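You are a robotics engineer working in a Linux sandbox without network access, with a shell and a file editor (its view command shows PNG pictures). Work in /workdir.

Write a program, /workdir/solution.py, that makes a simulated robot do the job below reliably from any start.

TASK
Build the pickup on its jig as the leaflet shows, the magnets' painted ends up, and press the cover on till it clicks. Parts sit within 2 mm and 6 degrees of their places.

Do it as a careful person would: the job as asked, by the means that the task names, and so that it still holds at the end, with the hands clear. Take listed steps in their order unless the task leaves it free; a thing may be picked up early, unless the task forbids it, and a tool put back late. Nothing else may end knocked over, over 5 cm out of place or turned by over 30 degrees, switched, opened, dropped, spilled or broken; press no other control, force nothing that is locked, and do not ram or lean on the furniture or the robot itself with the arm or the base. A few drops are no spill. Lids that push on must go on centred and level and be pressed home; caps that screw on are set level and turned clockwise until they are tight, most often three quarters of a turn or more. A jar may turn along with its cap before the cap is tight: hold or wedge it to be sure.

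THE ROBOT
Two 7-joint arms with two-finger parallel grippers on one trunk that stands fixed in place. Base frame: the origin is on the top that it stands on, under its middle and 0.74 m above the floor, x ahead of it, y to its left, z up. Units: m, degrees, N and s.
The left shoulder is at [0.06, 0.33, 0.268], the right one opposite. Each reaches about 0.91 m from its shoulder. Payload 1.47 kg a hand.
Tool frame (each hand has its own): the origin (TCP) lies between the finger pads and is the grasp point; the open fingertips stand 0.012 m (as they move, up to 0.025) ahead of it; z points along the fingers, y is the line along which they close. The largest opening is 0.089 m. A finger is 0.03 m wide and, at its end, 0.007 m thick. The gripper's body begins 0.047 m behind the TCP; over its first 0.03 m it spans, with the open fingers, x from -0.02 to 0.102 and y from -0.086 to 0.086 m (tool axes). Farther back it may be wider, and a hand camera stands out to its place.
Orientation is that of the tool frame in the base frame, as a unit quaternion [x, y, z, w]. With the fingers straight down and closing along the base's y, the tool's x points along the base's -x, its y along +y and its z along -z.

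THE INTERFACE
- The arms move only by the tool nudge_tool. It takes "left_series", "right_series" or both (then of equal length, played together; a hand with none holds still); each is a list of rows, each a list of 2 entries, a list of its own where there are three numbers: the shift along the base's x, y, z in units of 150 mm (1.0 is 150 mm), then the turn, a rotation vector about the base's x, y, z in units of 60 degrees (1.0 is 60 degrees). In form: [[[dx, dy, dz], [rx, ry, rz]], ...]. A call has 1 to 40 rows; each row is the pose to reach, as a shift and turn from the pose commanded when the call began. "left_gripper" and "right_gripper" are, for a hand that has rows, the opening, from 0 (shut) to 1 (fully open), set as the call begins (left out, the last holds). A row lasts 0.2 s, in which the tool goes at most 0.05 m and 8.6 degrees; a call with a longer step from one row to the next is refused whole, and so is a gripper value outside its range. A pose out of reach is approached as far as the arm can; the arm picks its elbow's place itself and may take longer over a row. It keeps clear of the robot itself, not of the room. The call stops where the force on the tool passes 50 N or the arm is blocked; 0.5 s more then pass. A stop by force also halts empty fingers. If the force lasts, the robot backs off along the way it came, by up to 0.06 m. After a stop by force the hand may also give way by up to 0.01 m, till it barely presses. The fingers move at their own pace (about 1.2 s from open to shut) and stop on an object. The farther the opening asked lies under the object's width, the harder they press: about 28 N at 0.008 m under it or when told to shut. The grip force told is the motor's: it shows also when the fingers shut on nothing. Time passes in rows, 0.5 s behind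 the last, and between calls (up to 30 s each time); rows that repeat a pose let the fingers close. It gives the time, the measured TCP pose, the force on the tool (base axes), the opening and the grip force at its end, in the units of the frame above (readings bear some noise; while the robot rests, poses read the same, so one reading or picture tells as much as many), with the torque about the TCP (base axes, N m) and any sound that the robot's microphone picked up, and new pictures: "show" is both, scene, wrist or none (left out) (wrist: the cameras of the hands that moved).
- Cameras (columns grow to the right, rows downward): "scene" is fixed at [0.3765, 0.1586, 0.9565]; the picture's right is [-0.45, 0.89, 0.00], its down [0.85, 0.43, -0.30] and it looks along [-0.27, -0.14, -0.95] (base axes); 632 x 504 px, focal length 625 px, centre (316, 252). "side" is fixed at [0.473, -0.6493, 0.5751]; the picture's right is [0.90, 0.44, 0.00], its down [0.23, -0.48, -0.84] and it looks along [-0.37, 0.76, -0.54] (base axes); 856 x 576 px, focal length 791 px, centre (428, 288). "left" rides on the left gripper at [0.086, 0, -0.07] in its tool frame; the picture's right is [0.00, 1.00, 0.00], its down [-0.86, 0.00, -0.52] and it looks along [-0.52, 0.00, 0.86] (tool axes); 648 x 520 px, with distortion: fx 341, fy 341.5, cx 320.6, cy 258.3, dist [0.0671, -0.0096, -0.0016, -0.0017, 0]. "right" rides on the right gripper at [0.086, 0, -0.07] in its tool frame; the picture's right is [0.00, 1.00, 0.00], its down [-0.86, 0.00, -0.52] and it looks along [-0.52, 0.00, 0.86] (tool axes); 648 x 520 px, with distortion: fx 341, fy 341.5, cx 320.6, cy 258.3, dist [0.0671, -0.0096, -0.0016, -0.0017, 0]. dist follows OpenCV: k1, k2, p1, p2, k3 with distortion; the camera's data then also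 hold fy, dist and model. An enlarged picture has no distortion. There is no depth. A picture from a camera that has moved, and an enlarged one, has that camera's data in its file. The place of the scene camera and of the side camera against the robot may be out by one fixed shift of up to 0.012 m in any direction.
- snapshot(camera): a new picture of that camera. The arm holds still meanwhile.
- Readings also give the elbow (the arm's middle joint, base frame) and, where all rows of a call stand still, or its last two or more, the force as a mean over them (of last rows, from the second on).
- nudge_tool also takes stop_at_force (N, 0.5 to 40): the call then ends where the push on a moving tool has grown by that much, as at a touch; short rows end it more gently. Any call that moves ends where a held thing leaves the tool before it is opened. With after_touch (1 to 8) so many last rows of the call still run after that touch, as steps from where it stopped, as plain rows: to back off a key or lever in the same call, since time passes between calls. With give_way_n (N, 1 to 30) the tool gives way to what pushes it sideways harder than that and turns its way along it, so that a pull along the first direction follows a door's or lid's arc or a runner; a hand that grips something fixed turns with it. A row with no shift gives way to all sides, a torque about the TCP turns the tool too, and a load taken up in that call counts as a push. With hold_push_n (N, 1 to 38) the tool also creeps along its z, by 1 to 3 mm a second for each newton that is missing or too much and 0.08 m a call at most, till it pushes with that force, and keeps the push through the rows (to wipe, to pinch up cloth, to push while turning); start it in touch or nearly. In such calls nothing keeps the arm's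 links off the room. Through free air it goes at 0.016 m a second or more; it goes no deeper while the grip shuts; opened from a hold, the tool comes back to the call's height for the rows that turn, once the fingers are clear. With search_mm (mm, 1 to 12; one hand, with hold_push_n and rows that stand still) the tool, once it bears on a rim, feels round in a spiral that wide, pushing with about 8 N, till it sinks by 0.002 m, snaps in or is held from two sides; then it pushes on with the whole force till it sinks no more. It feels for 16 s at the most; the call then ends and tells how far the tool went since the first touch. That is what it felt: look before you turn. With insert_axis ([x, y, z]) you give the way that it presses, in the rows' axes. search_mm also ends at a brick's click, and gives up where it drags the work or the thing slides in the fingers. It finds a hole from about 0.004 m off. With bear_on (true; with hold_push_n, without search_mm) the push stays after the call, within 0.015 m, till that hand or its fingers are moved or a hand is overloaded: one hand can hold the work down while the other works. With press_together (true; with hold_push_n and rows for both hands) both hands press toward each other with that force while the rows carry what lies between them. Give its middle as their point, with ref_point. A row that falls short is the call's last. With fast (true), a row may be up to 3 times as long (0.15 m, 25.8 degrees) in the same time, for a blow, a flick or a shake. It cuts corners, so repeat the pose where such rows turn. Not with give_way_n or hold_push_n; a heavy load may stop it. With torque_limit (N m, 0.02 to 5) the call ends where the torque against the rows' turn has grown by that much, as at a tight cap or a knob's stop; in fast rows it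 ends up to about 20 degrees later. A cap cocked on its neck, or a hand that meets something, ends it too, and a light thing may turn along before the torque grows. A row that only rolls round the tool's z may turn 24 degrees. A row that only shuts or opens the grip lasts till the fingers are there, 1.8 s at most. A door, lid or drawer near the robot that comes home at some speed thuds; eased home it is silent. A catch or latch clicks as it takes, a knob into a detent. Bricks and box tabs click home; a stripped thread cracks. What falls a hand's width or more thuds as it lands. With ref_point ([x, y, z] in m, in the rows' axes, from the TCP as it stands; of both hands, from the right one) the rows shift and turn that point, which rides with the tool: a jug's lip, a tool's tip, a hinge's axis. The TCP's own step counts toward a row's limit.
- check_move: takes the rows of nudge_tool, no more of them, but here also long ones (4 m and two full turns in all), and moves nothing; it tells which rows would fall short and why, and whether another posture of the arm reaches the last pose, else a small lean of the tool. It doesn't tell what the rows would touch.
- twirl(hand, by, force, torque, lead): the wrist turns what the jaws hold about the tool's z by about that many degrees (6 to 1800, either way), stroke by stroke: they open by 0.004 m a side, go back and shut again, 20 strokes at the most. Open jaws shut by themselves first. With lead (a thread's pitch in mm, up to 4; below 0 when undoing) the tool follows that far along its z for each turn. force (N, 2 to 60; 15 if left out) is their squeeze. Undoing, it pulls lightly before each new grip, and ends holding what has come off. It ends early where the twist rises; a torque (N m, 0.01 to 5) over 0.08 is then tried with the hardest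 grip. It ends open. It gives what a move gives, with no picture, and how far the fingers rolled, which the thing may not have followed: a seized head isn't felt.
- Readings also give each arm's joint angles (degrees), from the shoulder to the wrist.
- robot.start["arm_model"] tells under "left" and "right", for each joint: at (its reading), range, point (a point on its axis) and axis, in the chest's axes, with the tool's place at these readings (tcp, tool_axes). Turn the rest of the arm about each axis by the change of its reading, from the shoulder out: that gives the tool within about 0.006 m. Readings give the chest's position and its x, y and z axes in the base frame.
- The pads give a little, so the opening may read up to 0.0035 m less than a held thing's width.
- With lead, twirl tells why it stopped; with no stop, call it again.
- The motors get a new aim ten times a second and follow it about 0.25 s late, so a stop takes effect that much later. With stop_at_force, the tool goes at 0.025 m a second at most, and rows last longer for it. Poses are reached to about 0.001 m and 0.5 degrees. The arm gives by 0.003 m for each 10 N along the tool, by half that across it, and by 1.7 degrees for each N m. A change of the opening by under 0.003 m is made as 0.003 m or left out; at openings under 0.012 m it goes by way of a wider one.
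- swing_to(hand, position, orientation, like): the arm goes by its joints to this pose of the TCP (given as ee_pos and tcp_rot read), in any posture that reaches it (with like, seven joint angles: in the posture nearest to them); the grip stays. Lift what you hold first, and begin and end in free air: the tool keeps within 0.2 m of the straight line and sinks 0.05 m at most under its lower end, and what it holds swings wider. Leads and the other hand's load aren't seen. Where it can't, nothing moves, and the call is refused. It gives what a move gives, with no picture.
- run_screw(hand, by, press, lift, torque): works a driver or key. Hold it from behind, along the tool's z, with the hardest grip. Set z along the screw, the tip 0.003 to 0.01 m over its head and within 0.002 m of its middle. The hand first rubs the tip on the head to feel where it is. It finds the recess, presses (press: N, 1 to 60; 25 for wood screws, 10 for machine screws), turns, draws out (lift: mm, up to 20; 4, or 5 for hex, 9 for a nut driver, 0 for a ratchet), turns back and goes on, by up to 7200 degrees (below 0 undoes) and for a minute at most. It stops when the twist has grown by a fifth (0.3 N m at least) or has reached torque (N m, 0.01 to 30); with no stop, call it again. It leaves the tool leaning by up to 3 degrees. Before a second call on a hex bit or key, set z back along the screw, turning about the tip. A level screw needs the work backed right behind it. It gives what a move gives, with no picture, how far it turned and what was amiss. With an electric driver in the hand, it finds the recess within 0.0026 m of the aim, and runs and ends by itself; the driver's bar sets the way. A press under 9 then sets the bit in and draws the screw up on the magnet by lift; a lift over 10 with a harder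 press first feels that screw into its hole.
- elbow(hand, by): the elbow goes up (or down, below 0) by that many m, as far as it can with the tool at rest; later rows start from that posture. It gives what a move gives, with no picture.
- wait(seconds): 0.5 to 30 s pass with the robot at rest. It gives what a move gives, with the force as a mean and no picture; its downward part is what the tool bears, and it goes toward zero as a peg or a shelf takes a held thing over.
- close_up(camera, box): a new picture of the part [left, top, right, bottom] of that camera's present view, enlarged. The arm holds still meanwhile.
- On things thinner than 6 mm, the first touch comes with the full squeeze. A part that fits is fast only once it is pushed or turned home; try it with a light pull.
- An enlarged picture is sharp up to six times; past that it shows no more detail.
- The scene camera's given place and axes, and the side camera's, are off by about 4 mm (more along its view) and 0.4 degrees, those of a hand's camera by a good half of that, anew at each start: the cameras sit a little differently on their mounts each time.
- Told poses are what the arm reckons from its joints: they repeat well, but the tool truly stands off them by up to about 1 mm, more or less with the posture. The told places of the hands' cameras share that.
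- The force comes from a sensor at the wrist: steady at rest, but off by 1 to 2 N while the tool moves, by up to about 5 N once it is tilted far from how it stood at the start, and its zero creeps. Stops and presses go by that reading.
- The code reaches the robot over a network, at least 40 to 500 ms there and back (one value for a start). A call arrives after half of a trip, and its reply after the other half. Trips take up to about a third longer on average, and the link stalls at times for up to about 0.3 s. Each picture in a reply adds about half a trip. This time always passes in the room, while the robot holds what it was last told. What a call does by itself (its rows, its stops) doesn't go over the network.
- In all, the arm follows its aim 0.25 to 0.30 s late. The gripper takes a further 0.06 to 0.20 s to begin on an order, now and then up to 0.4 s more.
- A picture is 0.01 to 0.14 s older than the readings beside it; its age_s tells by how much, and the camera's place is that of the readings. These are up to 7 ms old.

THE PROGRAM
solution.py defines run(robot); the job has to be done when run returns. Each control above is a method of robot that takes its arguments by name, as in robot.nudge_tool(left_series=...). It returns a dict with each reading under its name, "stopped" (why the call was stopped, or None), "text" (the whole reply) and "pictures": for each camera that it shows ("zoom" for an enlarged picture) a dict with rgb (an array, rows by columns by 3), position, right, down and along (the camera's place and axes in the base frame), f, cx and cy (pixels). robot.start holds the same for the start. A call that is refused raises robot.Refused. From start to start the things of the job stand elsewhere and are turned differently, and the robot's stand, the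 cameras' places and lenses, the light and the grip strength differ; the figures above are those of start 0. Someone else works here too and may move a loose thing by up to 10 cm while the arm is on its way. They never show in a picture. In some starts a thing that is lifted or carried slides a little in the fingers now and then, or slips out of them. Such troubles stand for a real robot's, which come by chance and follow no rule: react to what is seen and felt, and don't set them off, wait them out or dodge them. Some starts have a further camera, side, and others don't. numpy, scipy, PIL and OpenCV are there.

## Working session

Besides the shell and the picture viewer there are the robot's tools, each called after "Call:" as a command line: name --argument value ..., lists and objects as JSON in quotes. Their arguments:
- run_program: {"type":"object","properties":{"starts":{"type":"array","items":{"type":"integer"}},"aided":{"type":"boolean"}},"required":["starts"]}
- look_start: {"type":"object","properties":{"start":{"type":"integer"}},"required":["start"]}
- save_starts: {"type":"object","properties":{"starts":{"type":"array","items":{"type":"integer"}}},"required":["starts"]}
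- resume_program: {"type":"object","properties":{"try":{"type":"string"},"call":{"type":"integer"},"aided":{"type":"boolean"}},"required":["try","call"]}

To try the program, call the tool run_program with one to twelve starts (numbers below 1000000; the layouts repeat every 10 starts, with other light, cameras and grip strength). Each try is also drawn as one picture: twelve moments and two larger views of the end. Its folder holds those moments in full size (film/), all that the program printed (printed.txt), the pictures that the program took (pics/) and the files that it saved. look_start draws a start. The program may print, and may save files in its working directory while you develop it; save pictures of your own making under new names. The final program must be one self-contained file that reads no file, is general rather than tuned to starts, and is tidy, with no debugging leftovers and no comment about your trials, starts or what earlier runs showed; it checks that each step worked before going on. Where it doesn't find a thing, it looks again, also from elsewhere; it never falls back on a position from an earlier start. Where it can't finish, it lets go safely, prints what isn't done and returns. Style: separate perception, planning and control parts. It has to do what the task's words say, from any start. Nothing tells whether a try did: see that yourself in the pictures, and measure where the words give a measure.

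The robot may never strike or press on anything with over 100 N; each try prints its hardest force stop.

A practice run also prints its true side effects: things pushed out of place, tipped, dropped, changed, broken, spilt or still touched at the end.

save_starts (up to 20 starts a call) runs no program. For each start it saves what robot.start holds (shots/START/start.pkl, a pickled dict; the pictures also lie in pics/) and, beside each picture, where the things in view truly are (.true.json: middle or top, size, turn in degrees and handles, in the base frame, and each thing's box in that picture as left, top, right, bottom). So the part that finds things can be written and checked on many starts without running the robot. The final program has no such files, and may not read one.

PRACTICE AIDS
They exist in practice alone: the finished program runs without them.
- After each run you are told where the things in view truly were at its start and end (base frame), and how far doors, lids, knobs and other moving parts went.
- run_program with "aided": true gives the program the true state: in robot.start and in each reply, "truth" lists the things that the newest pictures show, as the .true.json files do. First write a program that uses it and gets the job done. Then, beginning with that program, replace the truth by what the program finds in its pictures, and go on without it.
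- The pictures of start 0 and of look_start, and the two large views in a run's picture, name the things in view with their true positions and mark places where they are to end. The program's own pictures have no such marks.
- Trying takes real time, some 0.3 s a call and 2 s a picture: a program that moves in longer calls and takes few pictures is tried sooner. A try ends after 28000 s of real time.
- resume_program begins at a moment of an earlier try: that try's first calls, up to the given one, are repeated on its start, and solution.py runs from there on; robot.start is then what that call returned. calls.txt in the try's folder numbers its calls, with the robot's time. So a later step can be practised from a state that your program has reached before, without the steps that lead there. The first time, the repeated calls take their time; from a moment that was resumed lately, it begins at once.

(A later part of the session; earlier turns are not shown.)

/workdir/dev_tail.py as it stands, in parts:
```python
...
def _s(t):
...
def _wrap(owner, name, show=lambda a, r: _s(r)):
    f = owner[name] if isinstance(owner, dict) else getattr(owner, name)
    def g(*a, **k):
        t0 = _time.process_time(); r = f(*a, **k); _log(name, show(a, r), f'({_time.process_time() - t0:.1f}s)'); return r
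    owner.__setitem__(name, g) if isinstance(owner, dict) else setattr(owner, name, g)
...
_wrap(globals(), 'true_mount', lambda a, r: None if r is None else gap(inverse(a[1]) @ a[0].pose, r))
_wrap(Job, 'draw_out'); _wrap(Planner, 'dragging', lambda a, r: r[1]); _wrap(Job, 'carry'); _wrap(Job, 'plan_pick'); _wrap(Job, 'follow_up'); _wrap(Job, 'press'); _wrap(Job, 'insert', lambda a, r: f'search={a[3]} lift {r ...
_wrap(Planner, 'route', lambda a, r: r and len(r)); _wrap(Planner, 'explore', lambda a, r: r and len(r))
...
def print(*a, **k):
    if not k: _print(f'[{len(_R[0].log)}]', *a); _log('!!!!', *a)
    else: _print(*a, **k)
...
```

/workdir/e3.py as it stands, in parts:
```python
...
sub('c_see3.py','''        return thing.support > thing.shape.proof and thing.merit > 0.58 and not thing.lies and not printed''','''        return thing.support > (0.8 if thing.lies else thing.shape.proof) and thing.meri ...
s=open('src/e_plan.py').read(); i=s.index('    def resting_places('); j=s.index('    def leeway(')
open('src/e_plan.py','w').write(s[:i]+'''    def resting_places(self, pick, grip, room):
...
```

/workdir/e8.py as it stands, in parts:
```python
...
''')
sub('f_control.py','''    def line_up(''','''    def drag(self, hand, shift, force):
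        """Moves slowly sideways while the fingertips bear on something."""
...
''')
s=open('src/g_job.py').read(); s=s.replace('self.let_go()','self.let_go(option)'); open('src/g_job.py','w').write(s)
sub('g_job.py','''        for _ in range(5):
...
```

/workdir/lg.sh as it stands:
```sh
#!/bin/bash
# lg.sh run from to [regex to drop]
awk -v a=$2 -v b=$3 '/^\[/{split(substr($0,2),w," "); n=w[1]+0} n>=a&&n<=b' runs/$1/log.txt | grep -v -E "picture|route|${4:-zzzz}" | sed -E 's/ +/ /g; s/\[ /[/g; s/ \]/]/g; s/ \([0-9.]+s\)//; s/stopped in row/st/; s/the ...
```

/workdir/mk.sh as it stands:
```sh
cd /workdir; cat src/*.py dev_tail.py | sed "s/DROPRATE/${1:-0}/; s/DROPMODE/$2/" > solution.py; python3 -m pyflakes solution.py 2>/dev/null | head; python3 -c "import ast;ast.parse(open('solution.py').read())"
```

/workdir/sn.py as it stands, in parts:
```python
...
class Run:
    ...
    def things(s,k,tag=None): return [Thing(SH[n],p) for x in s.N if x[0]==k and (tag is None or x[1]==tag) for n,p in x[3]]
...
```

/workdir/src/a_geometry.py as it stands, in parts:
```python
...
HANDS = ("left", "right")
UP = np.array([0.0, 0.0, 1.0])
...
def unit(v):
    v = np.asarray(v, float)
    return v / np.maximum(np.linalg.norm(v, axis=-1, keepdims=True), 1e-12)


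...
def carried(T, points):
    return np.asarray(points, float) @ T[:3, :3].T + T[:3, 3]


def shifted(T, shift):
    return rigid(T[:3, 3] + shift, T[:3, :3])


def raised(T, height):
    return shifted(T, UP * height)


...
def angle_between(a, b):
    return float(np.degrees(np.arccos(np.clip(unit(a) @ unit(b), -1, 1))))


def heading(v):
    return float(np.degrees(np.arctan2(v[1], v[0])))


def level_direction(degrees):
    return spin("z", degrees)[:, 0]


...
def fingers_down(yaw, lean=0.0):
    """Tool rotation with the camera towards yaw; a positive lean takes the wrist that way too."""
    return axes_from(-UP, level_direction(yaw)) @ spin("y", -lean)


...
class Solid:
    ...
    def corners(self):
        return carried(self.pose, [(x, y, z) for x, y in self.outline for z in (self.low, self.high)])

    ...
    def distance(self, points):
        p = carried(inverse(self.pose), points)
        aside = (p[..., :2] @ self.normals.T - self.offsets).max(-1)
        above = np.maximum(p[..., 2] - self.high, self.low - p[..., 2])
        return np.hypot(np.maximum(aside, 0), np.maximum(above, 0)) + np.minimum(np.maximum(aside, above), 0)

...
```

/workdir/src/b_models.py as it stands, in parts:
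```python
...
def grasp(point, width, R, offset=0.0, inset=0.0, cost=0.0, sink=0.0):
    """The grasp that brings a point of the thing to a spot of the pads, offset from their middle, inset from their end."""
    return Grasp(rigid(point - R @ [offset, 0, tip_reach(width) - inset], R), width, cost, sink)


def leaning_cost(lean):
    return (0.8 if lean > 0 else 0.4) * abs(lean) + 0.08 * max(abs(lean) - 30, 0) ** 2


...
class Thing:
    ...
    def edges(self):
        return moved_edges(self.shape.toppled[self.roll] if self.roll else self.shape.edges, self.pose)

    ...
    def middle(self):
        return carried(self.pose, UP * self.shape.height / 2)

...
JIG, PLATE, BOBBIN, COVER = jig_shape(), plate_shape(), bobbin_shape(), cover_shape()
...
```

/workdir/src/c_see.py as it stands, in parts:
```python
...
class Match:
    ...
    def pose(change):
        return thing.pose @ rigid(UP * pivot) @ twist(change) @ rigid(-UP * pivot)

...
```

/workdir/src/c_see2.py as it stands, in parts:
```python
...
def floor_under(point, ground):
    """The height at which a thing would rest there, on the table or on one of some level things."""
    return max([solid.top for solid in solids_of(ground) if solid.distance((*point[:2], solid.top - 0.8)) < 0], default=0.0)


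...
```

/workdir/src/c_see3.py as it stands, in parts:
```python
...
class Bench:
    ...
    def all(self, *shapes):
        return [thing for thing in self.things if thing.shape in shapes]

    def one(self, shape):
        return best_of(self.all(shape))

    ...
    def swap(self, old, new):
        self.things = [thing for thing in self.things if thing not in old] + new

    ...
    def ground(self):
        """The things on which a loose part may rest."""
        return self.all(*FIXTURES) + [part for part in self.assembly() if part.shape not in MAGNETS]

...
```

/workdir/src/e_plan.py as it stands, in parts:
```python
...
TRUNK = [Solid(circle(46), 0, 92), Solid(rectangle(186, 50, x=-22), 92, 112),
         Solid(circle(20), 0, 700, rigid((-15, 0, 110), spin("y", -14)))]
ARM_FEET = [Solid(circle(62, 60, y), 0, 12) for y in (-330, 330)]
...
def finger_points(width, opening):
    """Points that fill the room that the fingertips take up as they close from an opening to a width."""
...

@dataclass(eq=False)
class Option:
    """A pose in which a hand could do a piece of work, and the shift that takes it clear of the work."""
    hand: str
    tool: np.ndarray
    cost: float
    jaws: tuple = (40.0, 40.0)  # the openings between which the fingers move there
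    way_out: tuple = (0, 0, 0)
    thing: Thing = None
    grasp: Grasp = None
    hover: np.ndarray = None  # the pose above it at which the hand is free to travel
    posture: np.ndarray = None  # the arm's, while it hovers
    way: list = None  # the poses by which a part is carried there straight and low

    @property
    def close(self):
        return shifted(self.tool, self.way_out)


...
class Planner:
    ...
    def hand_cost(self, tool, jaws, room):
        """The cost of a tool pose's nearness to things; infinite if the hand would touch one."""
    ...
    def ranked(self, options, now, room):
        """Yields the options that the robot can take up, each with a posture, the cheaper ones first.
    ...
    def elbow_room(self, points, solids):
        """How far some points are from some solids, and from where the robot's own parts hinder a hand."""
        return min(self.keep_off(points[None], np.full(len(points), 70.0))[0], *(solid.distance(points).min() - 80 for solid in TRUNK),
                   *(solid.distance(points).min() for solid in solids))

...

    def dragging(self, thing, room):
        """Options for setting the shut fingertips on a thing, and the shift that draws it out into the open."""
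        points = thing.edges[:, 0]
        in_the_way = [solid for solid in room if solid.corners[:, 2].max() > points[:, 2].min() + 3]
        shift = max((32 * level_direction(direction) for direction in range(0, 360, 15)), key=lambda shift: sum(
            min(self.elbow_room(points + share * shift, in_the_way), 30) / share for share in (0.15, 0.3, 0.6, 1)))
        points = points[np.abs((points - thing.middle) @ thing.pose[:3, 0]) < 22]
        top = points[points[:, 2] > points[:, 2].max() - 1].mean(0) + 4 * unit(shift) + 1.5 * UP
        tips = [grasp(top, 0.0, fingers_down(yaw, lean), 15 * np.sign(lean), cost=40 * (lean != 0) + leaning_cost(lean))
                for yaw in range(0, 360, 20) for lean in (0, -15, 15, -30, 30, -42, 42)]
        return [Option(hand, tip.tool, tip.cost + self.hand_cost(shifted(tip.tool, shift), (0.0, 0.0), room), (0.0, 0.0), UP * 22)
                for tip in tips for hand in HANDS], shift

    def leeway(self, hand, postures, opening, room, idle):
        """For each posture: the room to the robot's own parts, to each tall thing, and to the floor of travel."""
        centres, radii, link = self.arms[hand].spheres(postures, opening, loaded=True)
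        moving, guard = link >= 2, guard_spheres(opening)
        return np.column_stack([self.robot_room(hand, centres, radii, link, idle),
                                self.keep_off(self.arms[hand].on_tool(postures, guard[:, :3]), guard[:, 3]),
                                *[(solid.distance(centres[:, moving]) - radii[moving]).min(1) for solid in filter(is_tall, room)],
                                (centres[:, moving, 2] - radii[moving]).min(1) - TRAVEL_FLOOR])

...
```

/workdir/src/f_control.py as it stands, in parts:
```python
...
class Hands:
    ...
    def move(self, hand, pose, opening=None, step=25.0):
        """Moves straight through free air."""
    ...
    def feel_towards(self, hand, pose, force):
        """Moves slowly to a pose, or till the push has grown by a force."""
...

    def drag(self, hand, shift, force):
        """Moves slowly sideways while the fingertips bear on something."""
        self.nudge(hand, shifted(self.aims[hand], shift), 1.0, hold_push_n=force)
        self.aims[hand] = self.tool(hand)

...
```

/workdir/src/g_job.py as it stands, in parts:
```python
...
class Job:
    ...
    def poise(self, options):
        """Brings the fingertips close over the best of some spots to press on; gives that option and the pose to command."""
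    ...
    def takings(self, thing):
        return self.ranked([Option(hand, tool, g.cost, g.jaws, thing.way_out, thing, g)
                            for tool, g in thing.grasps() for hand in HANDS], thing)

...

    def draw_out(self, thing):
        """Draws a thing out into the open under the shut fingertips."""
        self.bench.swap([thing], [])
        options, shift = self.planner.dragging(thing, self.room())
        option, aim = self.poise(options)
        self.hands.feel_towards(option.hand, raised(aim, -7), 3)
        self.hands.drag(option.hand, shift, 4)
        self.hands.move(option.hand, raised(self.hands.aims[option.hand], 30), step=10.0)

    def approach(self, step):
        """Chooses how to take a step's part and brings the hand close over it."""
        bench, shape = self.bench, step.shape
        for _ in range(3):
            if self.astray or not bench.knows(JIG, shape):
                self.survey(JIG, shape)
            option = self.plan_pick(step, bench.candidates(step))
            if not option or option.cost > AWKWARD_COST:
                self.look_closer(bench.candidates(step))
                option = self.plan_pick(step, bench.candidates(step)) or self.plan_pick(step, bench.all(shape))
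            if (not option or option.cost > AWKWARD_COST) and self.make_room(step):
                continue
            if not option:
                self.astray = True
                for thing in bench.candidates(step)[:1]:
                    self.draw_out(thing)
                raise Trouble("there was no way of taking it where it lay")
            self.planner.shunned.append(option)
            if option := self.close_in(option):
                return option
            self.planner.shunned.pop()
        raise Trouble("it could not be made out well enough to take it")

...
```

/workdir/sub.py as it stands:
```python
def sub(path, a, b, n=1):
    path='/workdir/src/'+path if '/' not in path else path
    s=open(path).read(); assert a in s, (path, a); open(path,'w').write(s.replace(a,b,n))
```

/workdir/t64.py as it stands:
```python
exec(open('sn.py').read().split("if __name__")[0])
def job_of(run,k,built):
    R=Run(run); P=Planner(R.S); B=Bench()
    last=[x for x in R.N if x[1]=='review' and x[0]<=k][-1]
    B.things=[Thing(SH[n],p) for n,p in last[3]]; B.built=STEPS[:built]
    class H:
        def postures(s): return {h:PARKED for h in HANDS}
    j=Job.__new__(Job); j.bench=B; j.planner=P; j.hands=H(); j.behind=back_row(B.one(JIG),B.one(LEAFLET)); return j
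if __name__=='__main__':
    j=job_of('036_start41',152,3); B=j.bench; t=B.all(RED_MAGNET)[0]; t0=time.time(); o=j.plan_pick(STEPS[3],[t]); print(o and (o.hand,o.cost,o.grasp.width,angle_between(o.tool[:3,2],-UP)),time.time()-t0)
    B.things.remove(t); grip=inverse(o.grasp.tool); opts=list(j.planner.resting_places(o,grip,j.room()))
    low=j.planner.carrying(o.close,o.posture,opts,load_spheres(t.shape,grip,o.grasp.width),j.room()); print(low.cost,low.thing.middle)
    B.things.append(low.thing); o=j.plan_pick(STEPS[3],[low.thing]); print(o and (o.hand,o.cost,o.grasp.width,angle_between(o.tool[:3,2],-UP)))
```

View /workdir/pics/a.png

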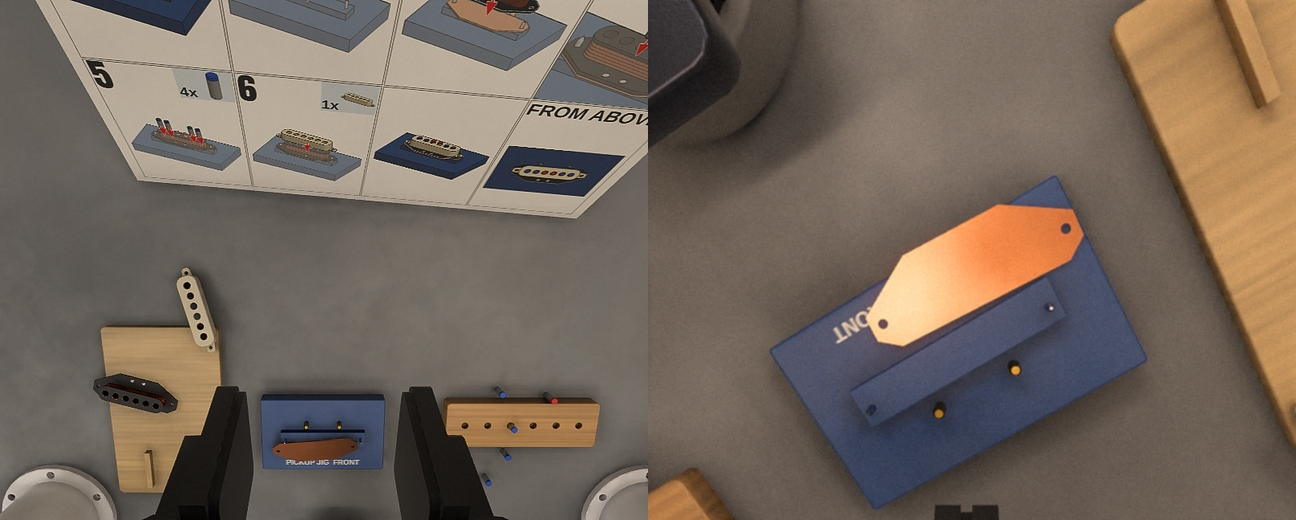

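```bash
cd /workdir && cat sub.py; cat t65.py; grep -n "def " src/a_geometry.py src/d_arm.py | cut -c1-150; sed -n 1,40p sn.py
```

```text
def sub(path, a, b, n=1):
    path='/workdir/src/'+path if '/' not in path else path
    s=open(path).read(); assert a in s, (path, a); open(path,'w').write(s.replace(a,b,n))
exec(open('t64.py').read().split("\nif __name__")[0])
rng=np.random.default_rng(int(sys.argv[1])); out=[]
for s in range(40,50):
    j=job_of(f'036_start{s}',30,3); B=j.bench; mags=B.all(*MAGNETS); base=B.all(JIG,RACK,BOARD,LEAFLET,COVER); jig=B.one(JIG).pose
    for trial in range(7):
        src=mags[rng.integers(len(mags))]; rest=[m for m in mags if m is not src and rng.random()<0.5]; B.things=base+rest
        while 1:
            u=min(rng.uniform(0,1.3),1); p=src.pose[:3,3]*(1-u)+jig[:3,3]*u+np.r_[rng.normal(0,18,2),0]
            ax=level_direction(rng.uniform(0,360)); p[2]=floor_under(p,B.ground())+POLE_RADIUS
            t=Thing(src.shape,rigid(p-ax*src.shape.height/2,axes_from(ax,-UP))); pts=carried(t.pose,np.outer(np.linspace(1,18,6),UP))
            if min(x.distance(pts).min() for x in B.solids()+TRUNK+ARM_FEET)>3.05 and p[2]<40: break
        B.things=base+rest+[t]; step=STEPS[3] if src.shape is RED_MAGNET else STEPS[4]; t0=time.time(); o=j.plan_pick(step,[t]); q=carried(inverse(jig),p)
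        res='NOPICK' if not o else 'direct' if o.cost<1000 else 'move'
        if res=='move':
            B.things=base+rest; grip=inverse(o.grasp.tool); opts=list(j.planner.resting_places(o,grip,j.room()))
            low=j.planner.carrying(o.close,o.posture,opts,load_spheres(t.shape,grip,o.grasp.width),j.room()) or next(j.ranked(opts),None)
            if low:
                B.things=base+rest+[low.thing]; o2=j.plan_pick(step,[low.thing]); res+=' then '+('NOPICK' if not o2 else 'direct' if o2.cost<1000 else 'move')
            else: res+=' NOPLACE'
        print(s,p.round(),'jig',q[:2].round(),round(wrapped(heading(ax)-heading(jig[:3,0]))),res,o and round(o.cost),'%.0fs'%(time.time()-t0),flush=True)
src/a_geometry.py:36:def unit(v):
src/a_geometry.py:41:def spin(axis, degrees):
src/a_geometry.py:54:def rigid(position=(0, 0, 0), R=None):
src/a_geometry.py:62:def flat(x, y, z, yaw):
src/a_geometry.py:66:def inverse(T):
src/a_geometry.py:70:def carried(T, points):
src/a_geometry.py:74:def shifted(T, shift):
src/a_geometry.py:78:def raised(T, height):
src/a_geometry.py:82:def twist(v):
src/a_geometry.py:87:def untwist(T):
src/a_geometry.py:91:def gap(A, B):
src/a_geometry.py:96:def angle_between(a, b):
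src/a_geometry.py:100:def heading(v):
src/a_geometry.py:104:def level_direction(degrees):
src/a_geometry.py:108:def wrapped(degrees):
src/a_geometry.py:112:def axes_from(z, x_hint):
src/a_geometry.py:119:def fingers_down(yaw, lean=0.0):
src/a_geometry.py:124:def rectangle(length, width, x=0.0, y=0.0):
src/a_geometry.py:128:def circle(radius, x=0.0, y=0.0, corners=16):
src/a_geometry.py:132:def rounded(length, width, radius):
src/a_geometry.py:139:def wall_normals(outline):
src/a_geometry.py:147:    def __init__(self, outline, low, high, pose=np.eye(4)):
src/a_geometry.py:153:    def top(self):
src/a_geometry.py:157:    def corners(self):
src/a_geometry.py:160:    def placed(self, T):
src/a_geometry.py:163:    def distance(self, points):
src/a_geometry.py:169:    def hides(self, points, eye, grown=-0.3):
src/d_arm.py:7:def beads(start, end, radius, spacing=28.0):
src/d_arm.py:14:def hand_spheres(opening):
src/d_arm.py:28:def guard_spheres(opening):
src/d_arm.py:52:    def __init__(self, start, hand):
src/d_arm.py:64:    def frames(self, postures):
src/d_arm.py:77:    def tool(self, posture):
src/d_arm.py:81:    def on_tool(self, postures, points):
src/d_arm.py:85:    def spheres(self, postures, opening, loaded=False):
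src/d_arm.py:93:    def margin(self, postures):
src/d_arm.py:97:    def postures(self, T, step=4.0):
src/d_arm.py:125:    def follow(self, posture, T):
exec(open('/workdir/lib.py').read())
SH={s.name:s for s in (JIG,RACK,BOARD,LEAFLET,PLATE,BOBBIN,COVER,*MAGNETS)}
class Run:
    def __init__(s,run):
        s.dir=f'/workdir/runs/{run}'; s.S,s.L=pickle.load(open(s.dir+'/rec.pkl','rb')); s.N=pickle.load(open(s.dir+'/snap.pkl','rb'))
    def readings(s,k):
        R=dict(s.S)
        for n,kw,r in s.L[:k]:
            if isinstance(r,dict): R.update(r)
        return R
    def view(s,k):
        n,kw,r=s.L[k-1]; assert n=='close_up',n; h=kw['camera']; R=s.readings(k); T=tool_of(R,h); w=1000*R[h+'_grip_width']
        pic=r['pictures']['zoom']; p0=camera_pose(pic)
        poses=[x[2] for x in s.N if x[0]>=k and np.linalg.norm(x[2][:3,3]-p0[:3,3])<12]
        v=View(pic,poses[0] if poses else p0,Thing(finger_shape(w),T).solids+TRUNK); v.tool=T; v.truth=r.get('truth'); return v
    def things(s,k,tag=None): return [Thing(SH[n],p) for x in s.N if x[0]==k and (tag is None or x[1]==tag) for n,p in x[3]]
if __name__=='__main__':
    R=Run(sys.argv[1]); ims=[]
    for a in sys.argv[2:]:
        k=int(a.strip('r')); v=R.view(k); im=rgb(v) if 'r' in a else draw(v,R.things(k)); cv2.putText(im,str(k),(5,25),0,0.8,(0,255,255),2); ims.append(im)
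    sheet(ims,2 if len(ims)<=4 else 3,1.0 if len(ims)<=4 else 0.8)
```

```bash
cd /workdir && cp -r src src_039 && cat > e9.py <<'EOF'
from sub import sub
import re
s=open('src/e_plan.py').read()
a=s.index('    def dragging('); b=s.index('    def leeway(')
s=s[:a]+'''    def pushes(self, thing, shift, ground, room):
        """Yields options for setting the shut fingertips down behind a thing, in order to push it along by a shift."""
        ahead, points, shut = unit(shift), thing.edges[:, 0], (0.0, 0.0)
        rear = (points @ ahead)[np.abs((points - thing.middle) @ np.cross(UP, ahead)) < 16].min()
        floor = floor_under(thing.middle + ahead * (rear - 10 - thing.middle @ ahead), ground)
        if floor > points[:, 2].min() + 3:
            return
        spots = [(0, offset) for offset in (0, -10, 10)] + [(lean, 15 * np.sign(lean)) for lean in (-15, 15, -30, 30, -42, 42)]
        for turn, (lean, offset) in itertools.product((0, 90, 180, 270), spots):
            tool = grasp(np.r_[thing.middle[:2], floor + 1.5], 0.0, fingers_down(heading(ahead) + turn, lean), offset).tool
            tips = carried(tool, finger_points(*shut))
            tool = shifted(tool, ahead * (rear - 5 - (tips @ ahead)[tips[:, 2] < points[:, 2].max() + 4].max()))
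            cost = abs(offset) + leaning_cost(lean) + self.hand_cost(shifted(tool, shift), shut, room)
            yield from (Option(hand, tool, cost, shut, UP * 22, way=[shift]) for hand in HANDS if np.isfinite(cost))

'''+s[b:]
s=s.replace('''@dataclass(eq=False)
class Option:''','''def free_shifts(thing, room):
    """Short level shifts that take a thing away from, or at least along, what is beside it."""
    points = thing.edges[:, 0]
    walls = [solid for solid in room + TRUNK + ARM_FEET if solid.corners[:, 2].max() > points[:, 2].min() + 3]
    return [shift for shift in (34 * level_direction(heading(thing.pose[:3, 1]) + turn) for turn in range(0, 360, 18))
            if all(wall.distance(points + share * shift).min() > min(wall.distance(points).min(), 0) - 3
                   for wall in walls for share in (0.3, 0.6, 0.9))]


@dataclass(eq=False)
class Option:''',1)
s=s.replace("    way: list = None  # the poses by which a part is carried there straight and low\n","    way: list = None  # the poses by which a part is carried there straight and low\n    stroke: np.ndarray = None  # the shift by which the fingertips push a part along from there\n").replace("way=[shift])","stroke=shift)")
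open('src/e_plan.py','w').write(s)
s=open('src/g_job.py').read()
a=s.index('    def draw_out('); b=s.index('    def approach(')
s=s[:a]+'''    def plan_pushes(self, thing):
        """Yields options for pushing a thing, which cost the more the harder it will be to take it afterwards."""
        room = self.room()
        for shift in free_shifts(thing, room):
            moved = replace(thing, pose=shifted(thing.pose, 0.8 * shift))
            taking = next(self.takings(moved), None)
            cost = (taking.cost if taking else 400) - 2 * min(self.planner.elbow_room(moved.corners, []), 30)
            yield from (replace(push, cost=push.cost + cost) for push in self.planner.pushes(thing, shift, self.bench.ground(), room))

    def push_out(self, thing):
        """Pushes a thing with the shut fingertips to where it is easier to take."""
        self.bench.swap([thing], [])
        option, aim = self.poise(list(self.plan_pushes(thing)))
        self.hands.feel_towards(option.hand, raised(aim, -5), 3)
        self.hands.sweep(option.hand, option.stroke, 2)
        self.hands.move(option.hand, shifted(self.hands.aims[option.hand], 30 * UP - 0.1 * option.stroke), step=10.0)

'''+s[b:]
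s=s.replace("self.draw_out(thing)","self.push_out(thing)")
open('src/g_job.py','w').write(s)
sub('f_control.py','def drag(','def sweep(')
sub('f_control.py','Moves slowly sideways while the fingertips bear on something.','Moves slowly sideways while the fingertips bear lightly on what is under them.')
sub('/workdir/dev_tail.py',"_wrap(Job, 'draw_out'); _wrap(Planner, 'dragging', lambda a, r: r[1]);","_wrap(Job, 'push_out'); _wrap(Job, 'poise', lambda a, r: f'{_s(r[0])} {r[0].stroke}');")
EOF
python3 e9.py; sed -n 143,175p src/a_geometry.py; cat lib.py | head -12
cat > t68.py <<'EOF'
exec(open('t64.py').read().split("\nif __name__")[0])
np.set_printoptions(precision=1,suppress=True)
for k in (16,62,82,109):
  try: j=job_of('039_start12',k,0)
  except Exception as e: print(k,e); continue
  B=j.bench; t=B.one(PLATE); B.things.remove(t); t0=time.time(); opts=list(j.plan_pushes(t)); print(k,t.pose[:3,3],round(t.tilt),len(opts),time.time()-t0)
  for o in itertools.islice(j.ranked(opts),3): print('  ',o.hand,round(o.cost),o.tool[:3,3],o.stroke,round(angle_between(o.tool[:3,2],-UP)),round(heading(o.tool[:3,0])))
EOF
python3 t68.py
```

```text
class Solid:
    """A convex prism: an anticlockwise outline, from one height to another in a frame of its own."""

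    def __init__(self, outline, low, high, pose=np.eye(4)):
        self.outline, self.low, self.high, self.pose = outline, low, high, pose
        self.normals = wall_normals(outline)
        self.offsets = (self.normals * outline).sum(1)

    @property
    def top(self):
        return self.pose[2, 3] + self.high

    @property
    def corners(self):
        return carried(self.pose, [(x, y, z) for x, y in self.outline for z in (self.low, self.high)])

    def placed(self, T):
        return Solid(self.outline, self.low, self.high, T @ self.pose)

    def distance(self, points):
        p = carried(inverse(self.pose), points)
        aside = (p[..., :2] @ self.normals.T - self.offsets).max(-1)
        above = np.maximum(p[..., 2] - self.high, self.low - p[..., 2])
        return np.hypot(np.maximum(aside, 0), np.maximum(above, 0)) + np.minimum(np.maximum(aside, above), 0)

    def hides(self, points, eye, grown=-0.3):
        """Which points have this solid between themselves and the eye."""
        planes = np.vstack([np.c_[self.normals, np.zeros(len(self.normals))], UP, -UP]) @ self.pose[:3, :3].T
        room = np.r_[self.offsets, self.high, -self.low] + grown - (points - self.pose[:3, 3]) @ planes.T
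        rate = (eye - points) @ planes.T
        crossing = room / np.where(np.abs(rate) < 1e-9, 1e-9, rate)
        return np.where(rate < 0, crossing, 0).max(-1) < np.where(rate >= 0, crossing, 1).min(-1)
import pickle,glob,sys,time
for _f in sorted(glob.glob('/workdir/src/*.py')):
    exec(compile(open(_f).read(),_f,'exec'))
np.set_printoptions(precision=2,suppress=True,linewidth=170)
def rgb(view): return np.clip(np.exp(view.image)-12,0,255).astype('u1')[...,::-1].copy()
def draw(view,things,im=None,col=(0,255,0)):
    im=rgb(view) if im is None else im
    for t in things:
        e=facing_edges(t.edges,view.eye,t.solids); e=e[view.shows(e[:,0])]
        for x in view.project(e[:,0]): cv2.circle(im,(int(x[0]*16),int(x[1]*16)),14,col,-1,cv2.LINE_AA,4)
    return im
def sheet(ims,cols=3,scale=0.8,out='/workdir/pics/a.png'):
16 list index out of range
62 [143.4  49.7  21.7] 2 64 3.8028109073638916
   left 192 [132.1  -5.8  46.6] [ 1.9 33.9  0. ] 15 -3
   right 194 [132.1  -5.8  46.6] [ 1.9 33.9  0. ] 15 -3
   right 195 [139.5  -6.2  47.8] [ 1.9 33.9  0. ] 30 177
82 [144.6  49.9  21.5] 1 72 5.583454608917236
   left 186 [133.   -5.5  46.6] [ 2.1 33.9  0. ] 15 -3
   right 188 [133.   -5.5  46.6] [ 2.1 33.9  0. ] 15 -3
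   right 190 [140.3  -5.9  47.8] [ 2.1 33.9  0. ] 30 177
109 [143.   50.5  22. ] 3 68 3.635260820388794
   left 192 [131.2 -11.   46.6] [ 2.  33.9  0. ] 15 -3
   right 192 [131.2 -11.   46.6] [ 2.  33.9  0. ] 15 -3
   right 194 [138.9  -5.4  47.8] [ 2.  33.9  0. ] 30 177
```

```bash
cd /workdir && sh mk.sh 0 shortbuilt0
```

```text
(no output)
```

Call:
resume_program --try "035_start12" --call 40 --aided true

```text
start 12: the program ran to its end; ended at 524 s after 175 calls; force stops 0; side effects: none; picture: runs/040_start12/film.png
truly, at the start (base frame, m): copper base plate middle [0.124, 0.197, 0.018], turned -90.0 degrees; wound bobbin middle [0.213, 0.226, 0.017], turned 74.0 degrees; blue-tipped pole magnet middle [0.109, -0.151, 0.01], turned 13.0 degrees; blue-tipped pole magnet middle [0.212, -0.156, 0.01], turned -39.0 degrees; red-tipped pole magnet middle [0.136, -0.121, 0.011], turned -144.0 degrees; red-tipped pole magnet middle [0.206, -0.209, 0.011], turned -61.0 degrees; blue-tipped pole magnet middle [0.177, -0.168, 0.02], turned 90.0 degrees; blue-tipped pole magnet middle [0.14, -0.169, 0.01], turned 1.0 degrees; pickup cover middle [0.299, 0.155, 0.013], turned -163.0 degrees; pickup leaflet middle [0.501, -0.013, 0.133], turned -95.0 degrees; pickup parts board middle [0.187, 0.197, 0.009], turned -90.0 degrees; magnet rack middle [0.177, -0.18, 0.009], turned -90.0 degrees; pickup jig middle [0.167, 0.03, 0.019], turned -90.0 degrees; yellow patch lead middle [0.403, -0.516, 0.003]; blue patch lead middle [0.321, -0.516, 0.003]
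truly, at the end (base frame, m): copper base plate middle [0.173, 0.03, 0.028], turned -91.0 degrees; wound bobbin middle [0.213, 0.226, 0.017], turned 74.0 degrees; blue-tipped pole magnet middle [0.109, -0.151, 0.01], turned 13.0 degrees; blue-tipped pole magnet middle [0.212, -0.156, 0.01], turned -39.0 degrees; red-tipped pole magnet middle [0.136, -0.121, 0.011], turned -144.0 degrees; red-tipped pole magnet middle [0.206, -0.209, 0.011], turned -61.0 degrees; blue-tipped pole magnet middle [0.177, -0.168, 0.02], turned 90.0 degrees; blue-tipped pole magnet middle [0.14, -0.169, 0.01], turned 1.0 degrees; pickup cover middle [0.299, 0.155, 0.013], turned -163.0 degrees
[46] base plate: there was no way of taking it where it lay
[75] base plate: the fingers closed to 0.0 mm
[89] base plate: the fingers closed to 0.0 mm
[103] base plate: there was no way of taking it where it lay
[123] base plate: there was no way of taking it where it lay
[172] real 575 cpu 153 sim 524.1
```

```bash
cd /workdir && ./lg.sh 040_start12 16 175 "swing|true_mount|<jig|<rack|<board|<bobbin|<cover|<red|<blue|review|make_room|look_closer|explore" | cut -c1-150 | head -120
```

```text
[20 134] look_behind_jig [<leafle [404.3 -1.3 -2.7] y-95 t0.2 s0.69/0.94>]
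 <base p [158.5 40.1 29.4] y-85 t21.8 s0.99/0.59 err[1.5 2.7 1.7] tt23>
 <base p [158.6 38.8 29.2] y-85 t26.5 s0.98/1.00 err[1.7 1.4 1.1] tt23>
 <base p [153.9 37. 28.5] y-84 t19.8 s0.85/0.63 err[-3.2 -0.4 1.] tt23>
 <base p [155.1 37.5 28.7] y-85 t25.9 s0.99/1.00 err[-1.8 0.1 0.7] tt23>
[32 172] plan_pick None
 <base p [156.7 37.7 29.] y-85 t25.2 s0.97/1.00 err[-0.2 0.3 1.] tt23>
[35 196] plan_pick None
[35 196] plan_pick None
[41 214] nudge r [122.6 89.3 65.1] w 0.0 F [-0.2 0.9 0.7] [91 8 -9 138 2 35 56] 
[42 215] nudge r [122.5 89.3 63.9] w 0.0 F [-0.1 1. 0.3] [91 8 -9 138 2 34 56] 
[43 216] nudge r [122.4 89.7 61.5] w 0.0 F [-0.3 0.6 0.3] [91 8 -9 138 2 34 56] 
[43 216] poise <opt right c432 [122.3 89.2 43.6] lean0 yaw24 g0 [95 0 -13 136 0 44 57]> [13.9 -31. 0.]
[44 219] nudge r [122.3 88.7 43.4] w 0.0 F [-0.2 0.1 1.] [91 11 -9 139 3 30 56] stop_at_force=3 st 11 (right hand): touch
[45 226] nudge r [135.5 58.6 44.] w 0.0 F [-2.2 1.9 2.9] [89 7 -10 145 2 28 53] 
[46 228] nudge r [135.1 60.4 73.3] w 0.0 F [-0.4 0.8 0.2] [89 2 -9 144 0 34 55] 
[46 228] push_out None
[46 228] !!!! base plate: there was no way of taking it where it lay
[47 229] nudge r [134.5 60.4 120.4] w 0.0 F [-0.6 0.5 -0.1] [88 -5 -9 142 -1 43 56] 
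 <base p [154.5 19. 30.5] y-96 t23.7 s0.98/1.00 err[-0.4 -0.5 3.6] tt20>
[58 247] plan_pick <opt right c186 [140.2 31.5 57.6] lean35 yaw-109 g76 [23 39 76 118 -44 95 -135]>
 <base p [155. 19.9 27.8] y-96 t23.0 s0.97/1.00 err[0.1 0.3 1.] tt20>
[60 275] plan_pick <opt right c197 [140.9 33.5 54.6] lean36 yaw-109 g76 [25 43 76 115 -45 99 -135]>
[66 289] nudge r [132.2 32.7 120.] w 40.1 F [-0.1 0.7 0.5] [25 42 75 115 -44 99 -135] 
 <base p [153.9 19.4 29.1] y-95 t18.4 s0.98/0.87 err[-1.1 -0.2 2.6] tt20>
[67 289] follow_up <opt right c197 [141.9 33. 56.8] lean35 yaw-106 g76 [22 44 77 115 -44 98 -138]>
[68 291] nudge r [134.8 32.6 119.9] w 40.1 F [-0.3 0.5 0.1] [22 43 77 115 -43 98 -139] 
[69 292] nudge r [133.6 32.5 77.8] w 40.1 F [0.1 0.7 0.5] [25 47 72 116 -47 94 -137] 
[70 292] measure <base p [153.6 19.4 28.3] y-95 t18.4 s0.71/0.93 err[-1.4 -0.2 1.8] tt20>
[70 292] follow_up <opt right c197 [141.6 32.9 56.] lean34 yaw-106 g76 [22 44 78 115 -44 98 -138]>
[71 294] nudge r [135.4 32. 74.2] w 40.1 F [-0.2 0.6 0.5] [25 47 72 116 -47 93 -137] 
[72 297] nudge r [140.9 33.7 54.] w 40.1 F [-0.4 0.3 0.9] [26 49 69 116 -49 92 -136] stop_at_force=4 st 12 (right hand): touch
[73 299] nudge r [141. 32.8 53.9] w 0.0 F [-0.3 0.4 0.6] [26 49 69 117 -50 92 -137] 
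[74 300] nudge r [140.8 33.2 53.9] w 40.1 F [-0.4 1.1 0.1] [26 49 69 116 -50 92 -137] 
[75 302] nudge r [141.4 33.2 77.9] w 40.1 F [-0.5 0.4 0.3] [24 46 72 116 -47 93 -138] 
[75 302] !!!! base plate: the fingers closed to 0.0 mm
[75 302] plan_pick <opt right c213 [141.6 32.9 56.] lean34 yaw-106 g76 [23 89 103 110 -69 133 -118]>
[76 305] nudge r [141. 32.9 119.1] w 40.1 F [-0.3 0.2 0.4] [22 42 76 115 -43 97 -140] 
 <base p [149.9 20.4 27.3] y-90 t20.6 s1.00/1.00 err[-0.1 -0.6 1.6] tt18>
[78 306] plan_pick <opt right c213 [135.6 32.7 54.6] lean35 yaw-102 g76 [22 72 94 114 -62 120 -126]>
[80 309] nudge r [127.9 31.4 119.] w 40.1 F [-0.1 0.3 0.6] [22 68 92 114 -60 117 -127] 
 <base p [149.4 20.7 28.2] y-90 t17.5 s1.00/0.97 err[-0.7 -0.3 2.8] tt18>
[81 309] follow_up <opt right c213 [136.6 34.4 55.5] lean37 yaw-101 g76 [23 73 93 110 -60 121 -129]>
[82 313] nudge r [129.9 35. 119.] w 40.1 F [-0.3 0.6 0.] [23 69 91 111 -58 118 -130] 
[83 314] nudge r [129.7 34.9 76.4] w 40.1 F [-0.4 0.6 0.5] [23 72 87 112 -63 115 -130] 
[84 314] measure <base p [149.5 20.9 26.9] y-90 t16.4 s0.93/0.98 err[-0.6 -0.2 1.6] tt18>
[84 314] follow_up <opt right c213 [137.1 33.8 54.8] lean35 yaw-100 g76 [21 73 94 112 -61 120 -129]>
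[85 316] nudge r [132.2 33.9 73.2] w 40.1 F [-0.1 0.5 0.5] [22 73 87 114 -64 114 -130] 
[86 319] nudge r [137.1 33.9 49.4] w 40.1 F [-0.4 0.7 0.5] [21 74 84 114 -66 112 -131] stop_at_force=4 
[87 321] nudge r [137.4 33.9 49.5] w 0.0 F [0.1 0.7 1.2] [21 75 85 114 -66 112 -131] 
[88 322] nudge r [136.9 33.5 49.5] w 40.1 F [-0.4 0.4 0.5] [21 75 85 114 -66 112 -131] 
[89 324] nudge r [136.6 33.9 74.] w 40.1 F [-0.2 0.7 0.8] [21 72 87 114 -64 114 -131] 
[89 324] !!!! base plate: the fingers closed to 0.0 mm
[89 324] plan_pick <opt left c237 [137.1 33.8 54.8] lean35 yaw-100 g76 [35 -34 25 171 -105 -17 77]>
[90 326] nudge r [137.2 33.2 119.5] w 40.1 F [-0.1 0.5 0.3] [20 70 92 112 -60 118 -132] 
 <base p [154.8 20.4 21.9] y-91 t0.6 s1.00/1.00 err[-0.3 -0.5 2.7] tt0>
[92 327] plan_pick None
[92 327] plan_pick None
[98 344] nudge r [146.2 82.8 65.3] w 0.0 F [-0.5 0.6 0.7] [45 9 33 138 -8 35 85] 
[99 346] nudge r [146.1 82.4 63.9] w 0.0 F [-0.4 0.8 0.8] [45 9 33 138 -8 34 86] 
[100 347] nudge r [146.3 82.6 61.7] w 0.0 F [-0.2 0.7 0.8] [45 9 32 139 -9 33 86] 
[100 347] poise <opt right c188 [146.2 82.6 43.6] lean0 yaw-1 g0 [60 0 18 136 0 44 80]> [-0.8 -34. 0.]
[101 350] nudge r [146.3 82.7 43.8] w 0.0 F [-0.3 0.2 1.2] [46 12 31 139 -12 31 88] stop_at_force=3 st 12 (right hand): touch
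[102 357] nudge r [146. 49.1 45.2] w 0.0 F [-0.5 0.7 0.9] [44 6 33 146 -7 29 84] 
[103 359] nudge r [145.8 52. 74.7] w 0.0 F [-0.4 0.1 0.4] [43 1 34 144 -1 34 80] 
[103 359] push_out None
[103 359] !!!! base plate: there was no way of taking it where it lay
[104 360] nudge r [145.1 52.3 120.7] w 0.0 F [-0.3 0.2 0.7] [44 -6 34 142 5 43 75] 
 <base p [154.5 14.9 25.5] y-93 t1.7 s0.98/1.00 err[0.5 0.1 6.3] tt0>
[114 375] plan_pick None
 <base p [155.2 15.6 21.4] y-93 t3.2 s0.99/1.00 err[1.2 0.8 2.4] tt0>
[116 405] plan_pick None
[116 405] plan_pick None
[118 413] nudge l [150.1 72.1 68.5] w 0.0 F [-0.1 0. -0.4] [61 -14 2 161 20 43 -136] 
[119 414] nudge l [150. 72.4 66.4] w 0.0 F [-0.4 -0.2 -0.8] [61 -14 2 161 20 42 -136] 
[120 415] nudge l [149.5 71.7 64.6] w 0.0 F [-0.2 -0.2 -0.4] [61 -14 2 161 21 42 -136] 
[120 415] poise <opt left c171 [149.8 71.9 46.6] lean15 yaw177 g0 [60 -24 2 158 17 55 -132]> [-1.7 -34. 0.]
[121 418] nudge l [150.2 71.4 46.9] w 0.0 F [-0.3 -0.5 0.] [62 -10 2 162 22 38 -138] stop_at_force=3 st 12 (left hand): touch
[122 425] nudge l [148.4 38. 46.9] w 0.0 F [1.4 3.1 3.] [63 -4 4 156 23 38 -136] 
[123 427] nudge l [148.1 40.8 76.1] w 0.0 F [-0.4 -0.3 -0.4] [62 -10 4 156 21 44 -133] 
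[123 427] push_out None
[123 427] !!!! base plate: there was no way of taking it where it lay
[124 428] nudge l [147.9 41.8 119.5] w 0.0 F [-0.7 0.1 -0.8] [61 -18 4 154 18 53 -131] 
 <base p [149.9 -13.6 28.2] y-98 t6.6 s0.99/1.00 err[-0.1 -1.2 8.9] tt0>
[136 449] plan_pick <opt right c120 [144.8 -20.9 54.8] lean26 yaw-97 g30 [161 26 -89 132 20 75 154]>
[143 488] nudge r [144.7 -20.7 119.7] w 40.1 F [0. 0.1 0.4] [162 28 -89 132 22 75 152] 
 <base p [150. -12.2 22.7] y-98 t1.5 s0.99/1.00 err[-0. 0.3 3.5] tt0>
[144 488] follow_up <opt right c120 [145.2 -16.2 47.5] lean25 yaw-98 g30 [160 27 -87 131 20 75 154]>
[145 490] nudge r [145.1 -15.7 119.9] w 40.1 F [-0.5 0.3 0.5] [160 29 -88 131 22 76 153] 
[146 492] nudge r [145.1 -16.2 69.8] w 40.1 F [-0.3 0.4 0.6] [151 32 -76 133 27 69 151] 
[147 492] measure <base p [150. -12.2 21.1] y-98 t0.0 s1.00/1.00 err[0. 0.4 1.9] tt0>
[147 492] follow_up None
[147 492] plan_pick <opt right c152 [144.4 -24.2 51.2] lean32 yaw-98 g76 [152 29 -80 127 19 81 154]>
[148 494] nudge r [145.2 -15.6 119.9] w 40.1 F [0.1 0.7 0.3] [161 28 -88 132 22 75 153] 
[149 495] nudge r [144.2 -24.7 119.3] w 40.1 F [-0.3 0.3 0.5] [152 30 -81 128 21 82 153] 
 <base p [150.3 -12.3 22.7] y-98 t1.9 s1.00/1.00 err[0.3 0.2 3.5] tt0>
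[150 495] follow_up <opt right c152 [144.5 -23.3 53.1] lean34 yaw-98 g76 [149 30 -77 126 19 83 154]>
[151 497] nudge r [144. -22.6 118.8] w 40.1 F [-0.4 0.4 0.5] [149 32 -78 125 20 84 153] 
[152 498] nudge r [144.2 -23.7 74.9] w 40.1 F [-0.2 0.2 0.8] [144 36 -71 127 25 78 151] 
[153 498] measure <base p [150. -12.4 20.7] y-97 t0.0 s0.78/1.00 err[0. 0.1 1.5] tt0>
[153 498] follow_up <opt right c152 [144.4 -24.4 50.8] lean32 yaw-97 g76 [152 28 -80 128 19 81 154]>
[154 500] nudge r [144.6 -24.5 69.8] w 40.1 F [0.4 0.4 0.5] [145 35 -72 129 26 76 150] 
[155 503] nudge r [144.4 -24.2 47.8] w 40.1 F [-0.8 0.6 1.3] [142 37 -68 129 28 73 149] stop_at_force=4 st 12 (right hand): touch
[156 504] nudge r [144.7 -23.8 48.6] w 29.6 F [1.8 -0.1 3.8] [142 37 -68 129 28 73 149] 
[157 506] nudge r [144.5 -24.2 72.9] w 29.6 F [0. 0.6 0.2] [146 34 -72 129 25 76 151] 
[159 508] nudge r [172.2 18.6 72.9] w 29.6 F [-0.2 0.5 0.5] [136 39 -65 119 24 77 145] 
[159 508] glide None 5 drift [0 0 0 0 0 0 0]
[159 508] carry <opt right c34 [172.6 18.5 62.3] lean32 yaw-91 g0 [136 39 -65 119 24 77 145]>
[161 509] nudge r [172.2 18.4 70.8] w 29.6 F [0.2 0.2 0.] [136 40 -65 119 24 77 145] 
[162 509] find_held <base p [176.4 31.1 44.] y-90 t1.5 s0.97/0.78 err[-0.6 0.1 2.7] tt0> moved [-0.1 0.3 -1.3 1. 1.3 -0.9]
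[163 510] nudge r [171.9 16.9 72.1] w 29.6 F [-0.3 0.4 0.5] [136 38 -66 120 25 76 145] 
[164 511] nudge r [171.9 17.1 70.5] w 29.6 F [-0.3 0.5 0.3] [136 39 -66 120 25 76 145] 
[165 514] nudge r [172.7 16.9 58.5] w 29.6 F [-0.9 0.8 1.2] [135 40 -64 121 26 74 144] stop_at_force=4 st 8 (right hand): touch
[165 514] insert search=False lift 2.8
[166 515] nudge r [172.8 16.9 58.4] w 40.5 F [-0.6 0.5 0.6] [134 40 -64 121 26 75 145] 
[167 516] nudge r [172.9 16.9 83.] w 40.5 F [-0.4 0.3 0.5] [137 37 -67 120 24 77 146] 
[168 516] lift_of 0.6672821048341362
[168 516] build =========== done base plate
[168 516] set_aside None
[169 518] nudge r [173. 16.3 120.4] w 40.5 F [0. 0.4 0.5] [140 33 -72 119 20 81 148] 
```

```bash
cd /workdir && python3 -c "
from sub import sub
sub('g_job.py','option.stroke, 2)','option.stroke, 4)')" && sh mk.sh 0 built3
```

```text
(no output)
```

Call:
resume_program --try "036_start41" --call 140 --aided true

```text
start 41: the program ran to its end; ended at 422 s after 66 calls; force stops 0; side effects: none; picture: runs/041_start41/film.png
truly, at the start (base frame, m): copper base plate middle [0.116, 0.02, 0.018], turned -88.0 degrees; wound bobbin middle [0.18, 0.022, 0.017], turned -88.0 degrees; blue-tipped pole magnet middle [0.103, -0.237, 0.01], turned -164.0 degrees; blue-tipped pole magnet middle [0.208, -0.401, 0.01], turned 106.0 degrees; red-tipped pole magnet middle [0.177, -0.344, 0.021], turned 90.0 degrees; red-tipped pole magnet middle [0.144, -0.406, 0.011], turned 37.0 degrees; blue-tipped pole magnet middle [0.215, -0.369, 0.01], turned -91.0 degrees; blue-tipped pole magnet middle [0.134, -0.431, 0.01], turned -4.0 degrees; pickup cover middle [0.24, 0.025, 0.016], turned -88.0 degrees; pickup leaflet middle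 [0.477, -0.176, 0.133], turned -76.0 degrees; pickup parts board middle [0.179, 0.022, 0.009], turned -88.0 degrees; red plug middle [0.219, -0.8, 0.006], turned 90.0 degrees; red patch lead middle [0.24, -0.717, 0.003]; red plug middle [0.259, -0.8, 0.006], turned 86.0 degrees; pickup jig middle [0.167, -0.17, 0.019], turned -90.0 degrees; blue plug middle [0.301, -0.8, 0.006], turned 125.0 degrees
truly, at the end (base frame, m): copper base plate middle [0.163, -0.169, 0.028], turned -90.0 degrees; wound bobbin middle [0.163, -0.169, 0.037], turned -90.0 degrees; blue-tipped pole magnet middle [0.103, -0.237, 0.01], turned -164.0 degrees; blue-tipped pole magnet middle [0.208, -0.401, 0.01], turned 106.0 degrees; red-tipped pole magnet middle [0.167, -0.175, 0.04], turned 50.0 degrees; red-tipped pole magnet middle [0.167, -0.164, 0.04], turned 108.0 degrees; blue-tipped pole magnet middle [0.215, -0.369, 0.01], turned -91.0 degrees; blue-tipped pole magnet middle [0.134, -0.431, 0.01], turned -4.0 degrees; pickup cover middle [0.241, 0.025, 0.016], turned -88.0 degrees
[63] real 220 cpu 65 sim 421.7
```

```bash
cd /workdir && sh mk.sh; cat chk.sh
```

```text
for r in runs/$1_*; do echo "== $r"; grep -E "leant|DROP|SHORT|glide False|!!!!|make_room True|set_aside.*\(([1-9]|0\.[1-9])|look_closer|out of reach|route None|search=True|thud|lift_of None|dq [2-9][0-9]|dq 1[0-9][0-9]" $r/log.txt | sed -E 's/ +/ /g; s/F \[[^]]*\]//; s/\[ /[/g; s/\(0\.0s\)//' | cut -c1-${2:-130} | head -${3:-14}; echo "refused $(grep -c REFUSED $r/log.txt)"; done
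```

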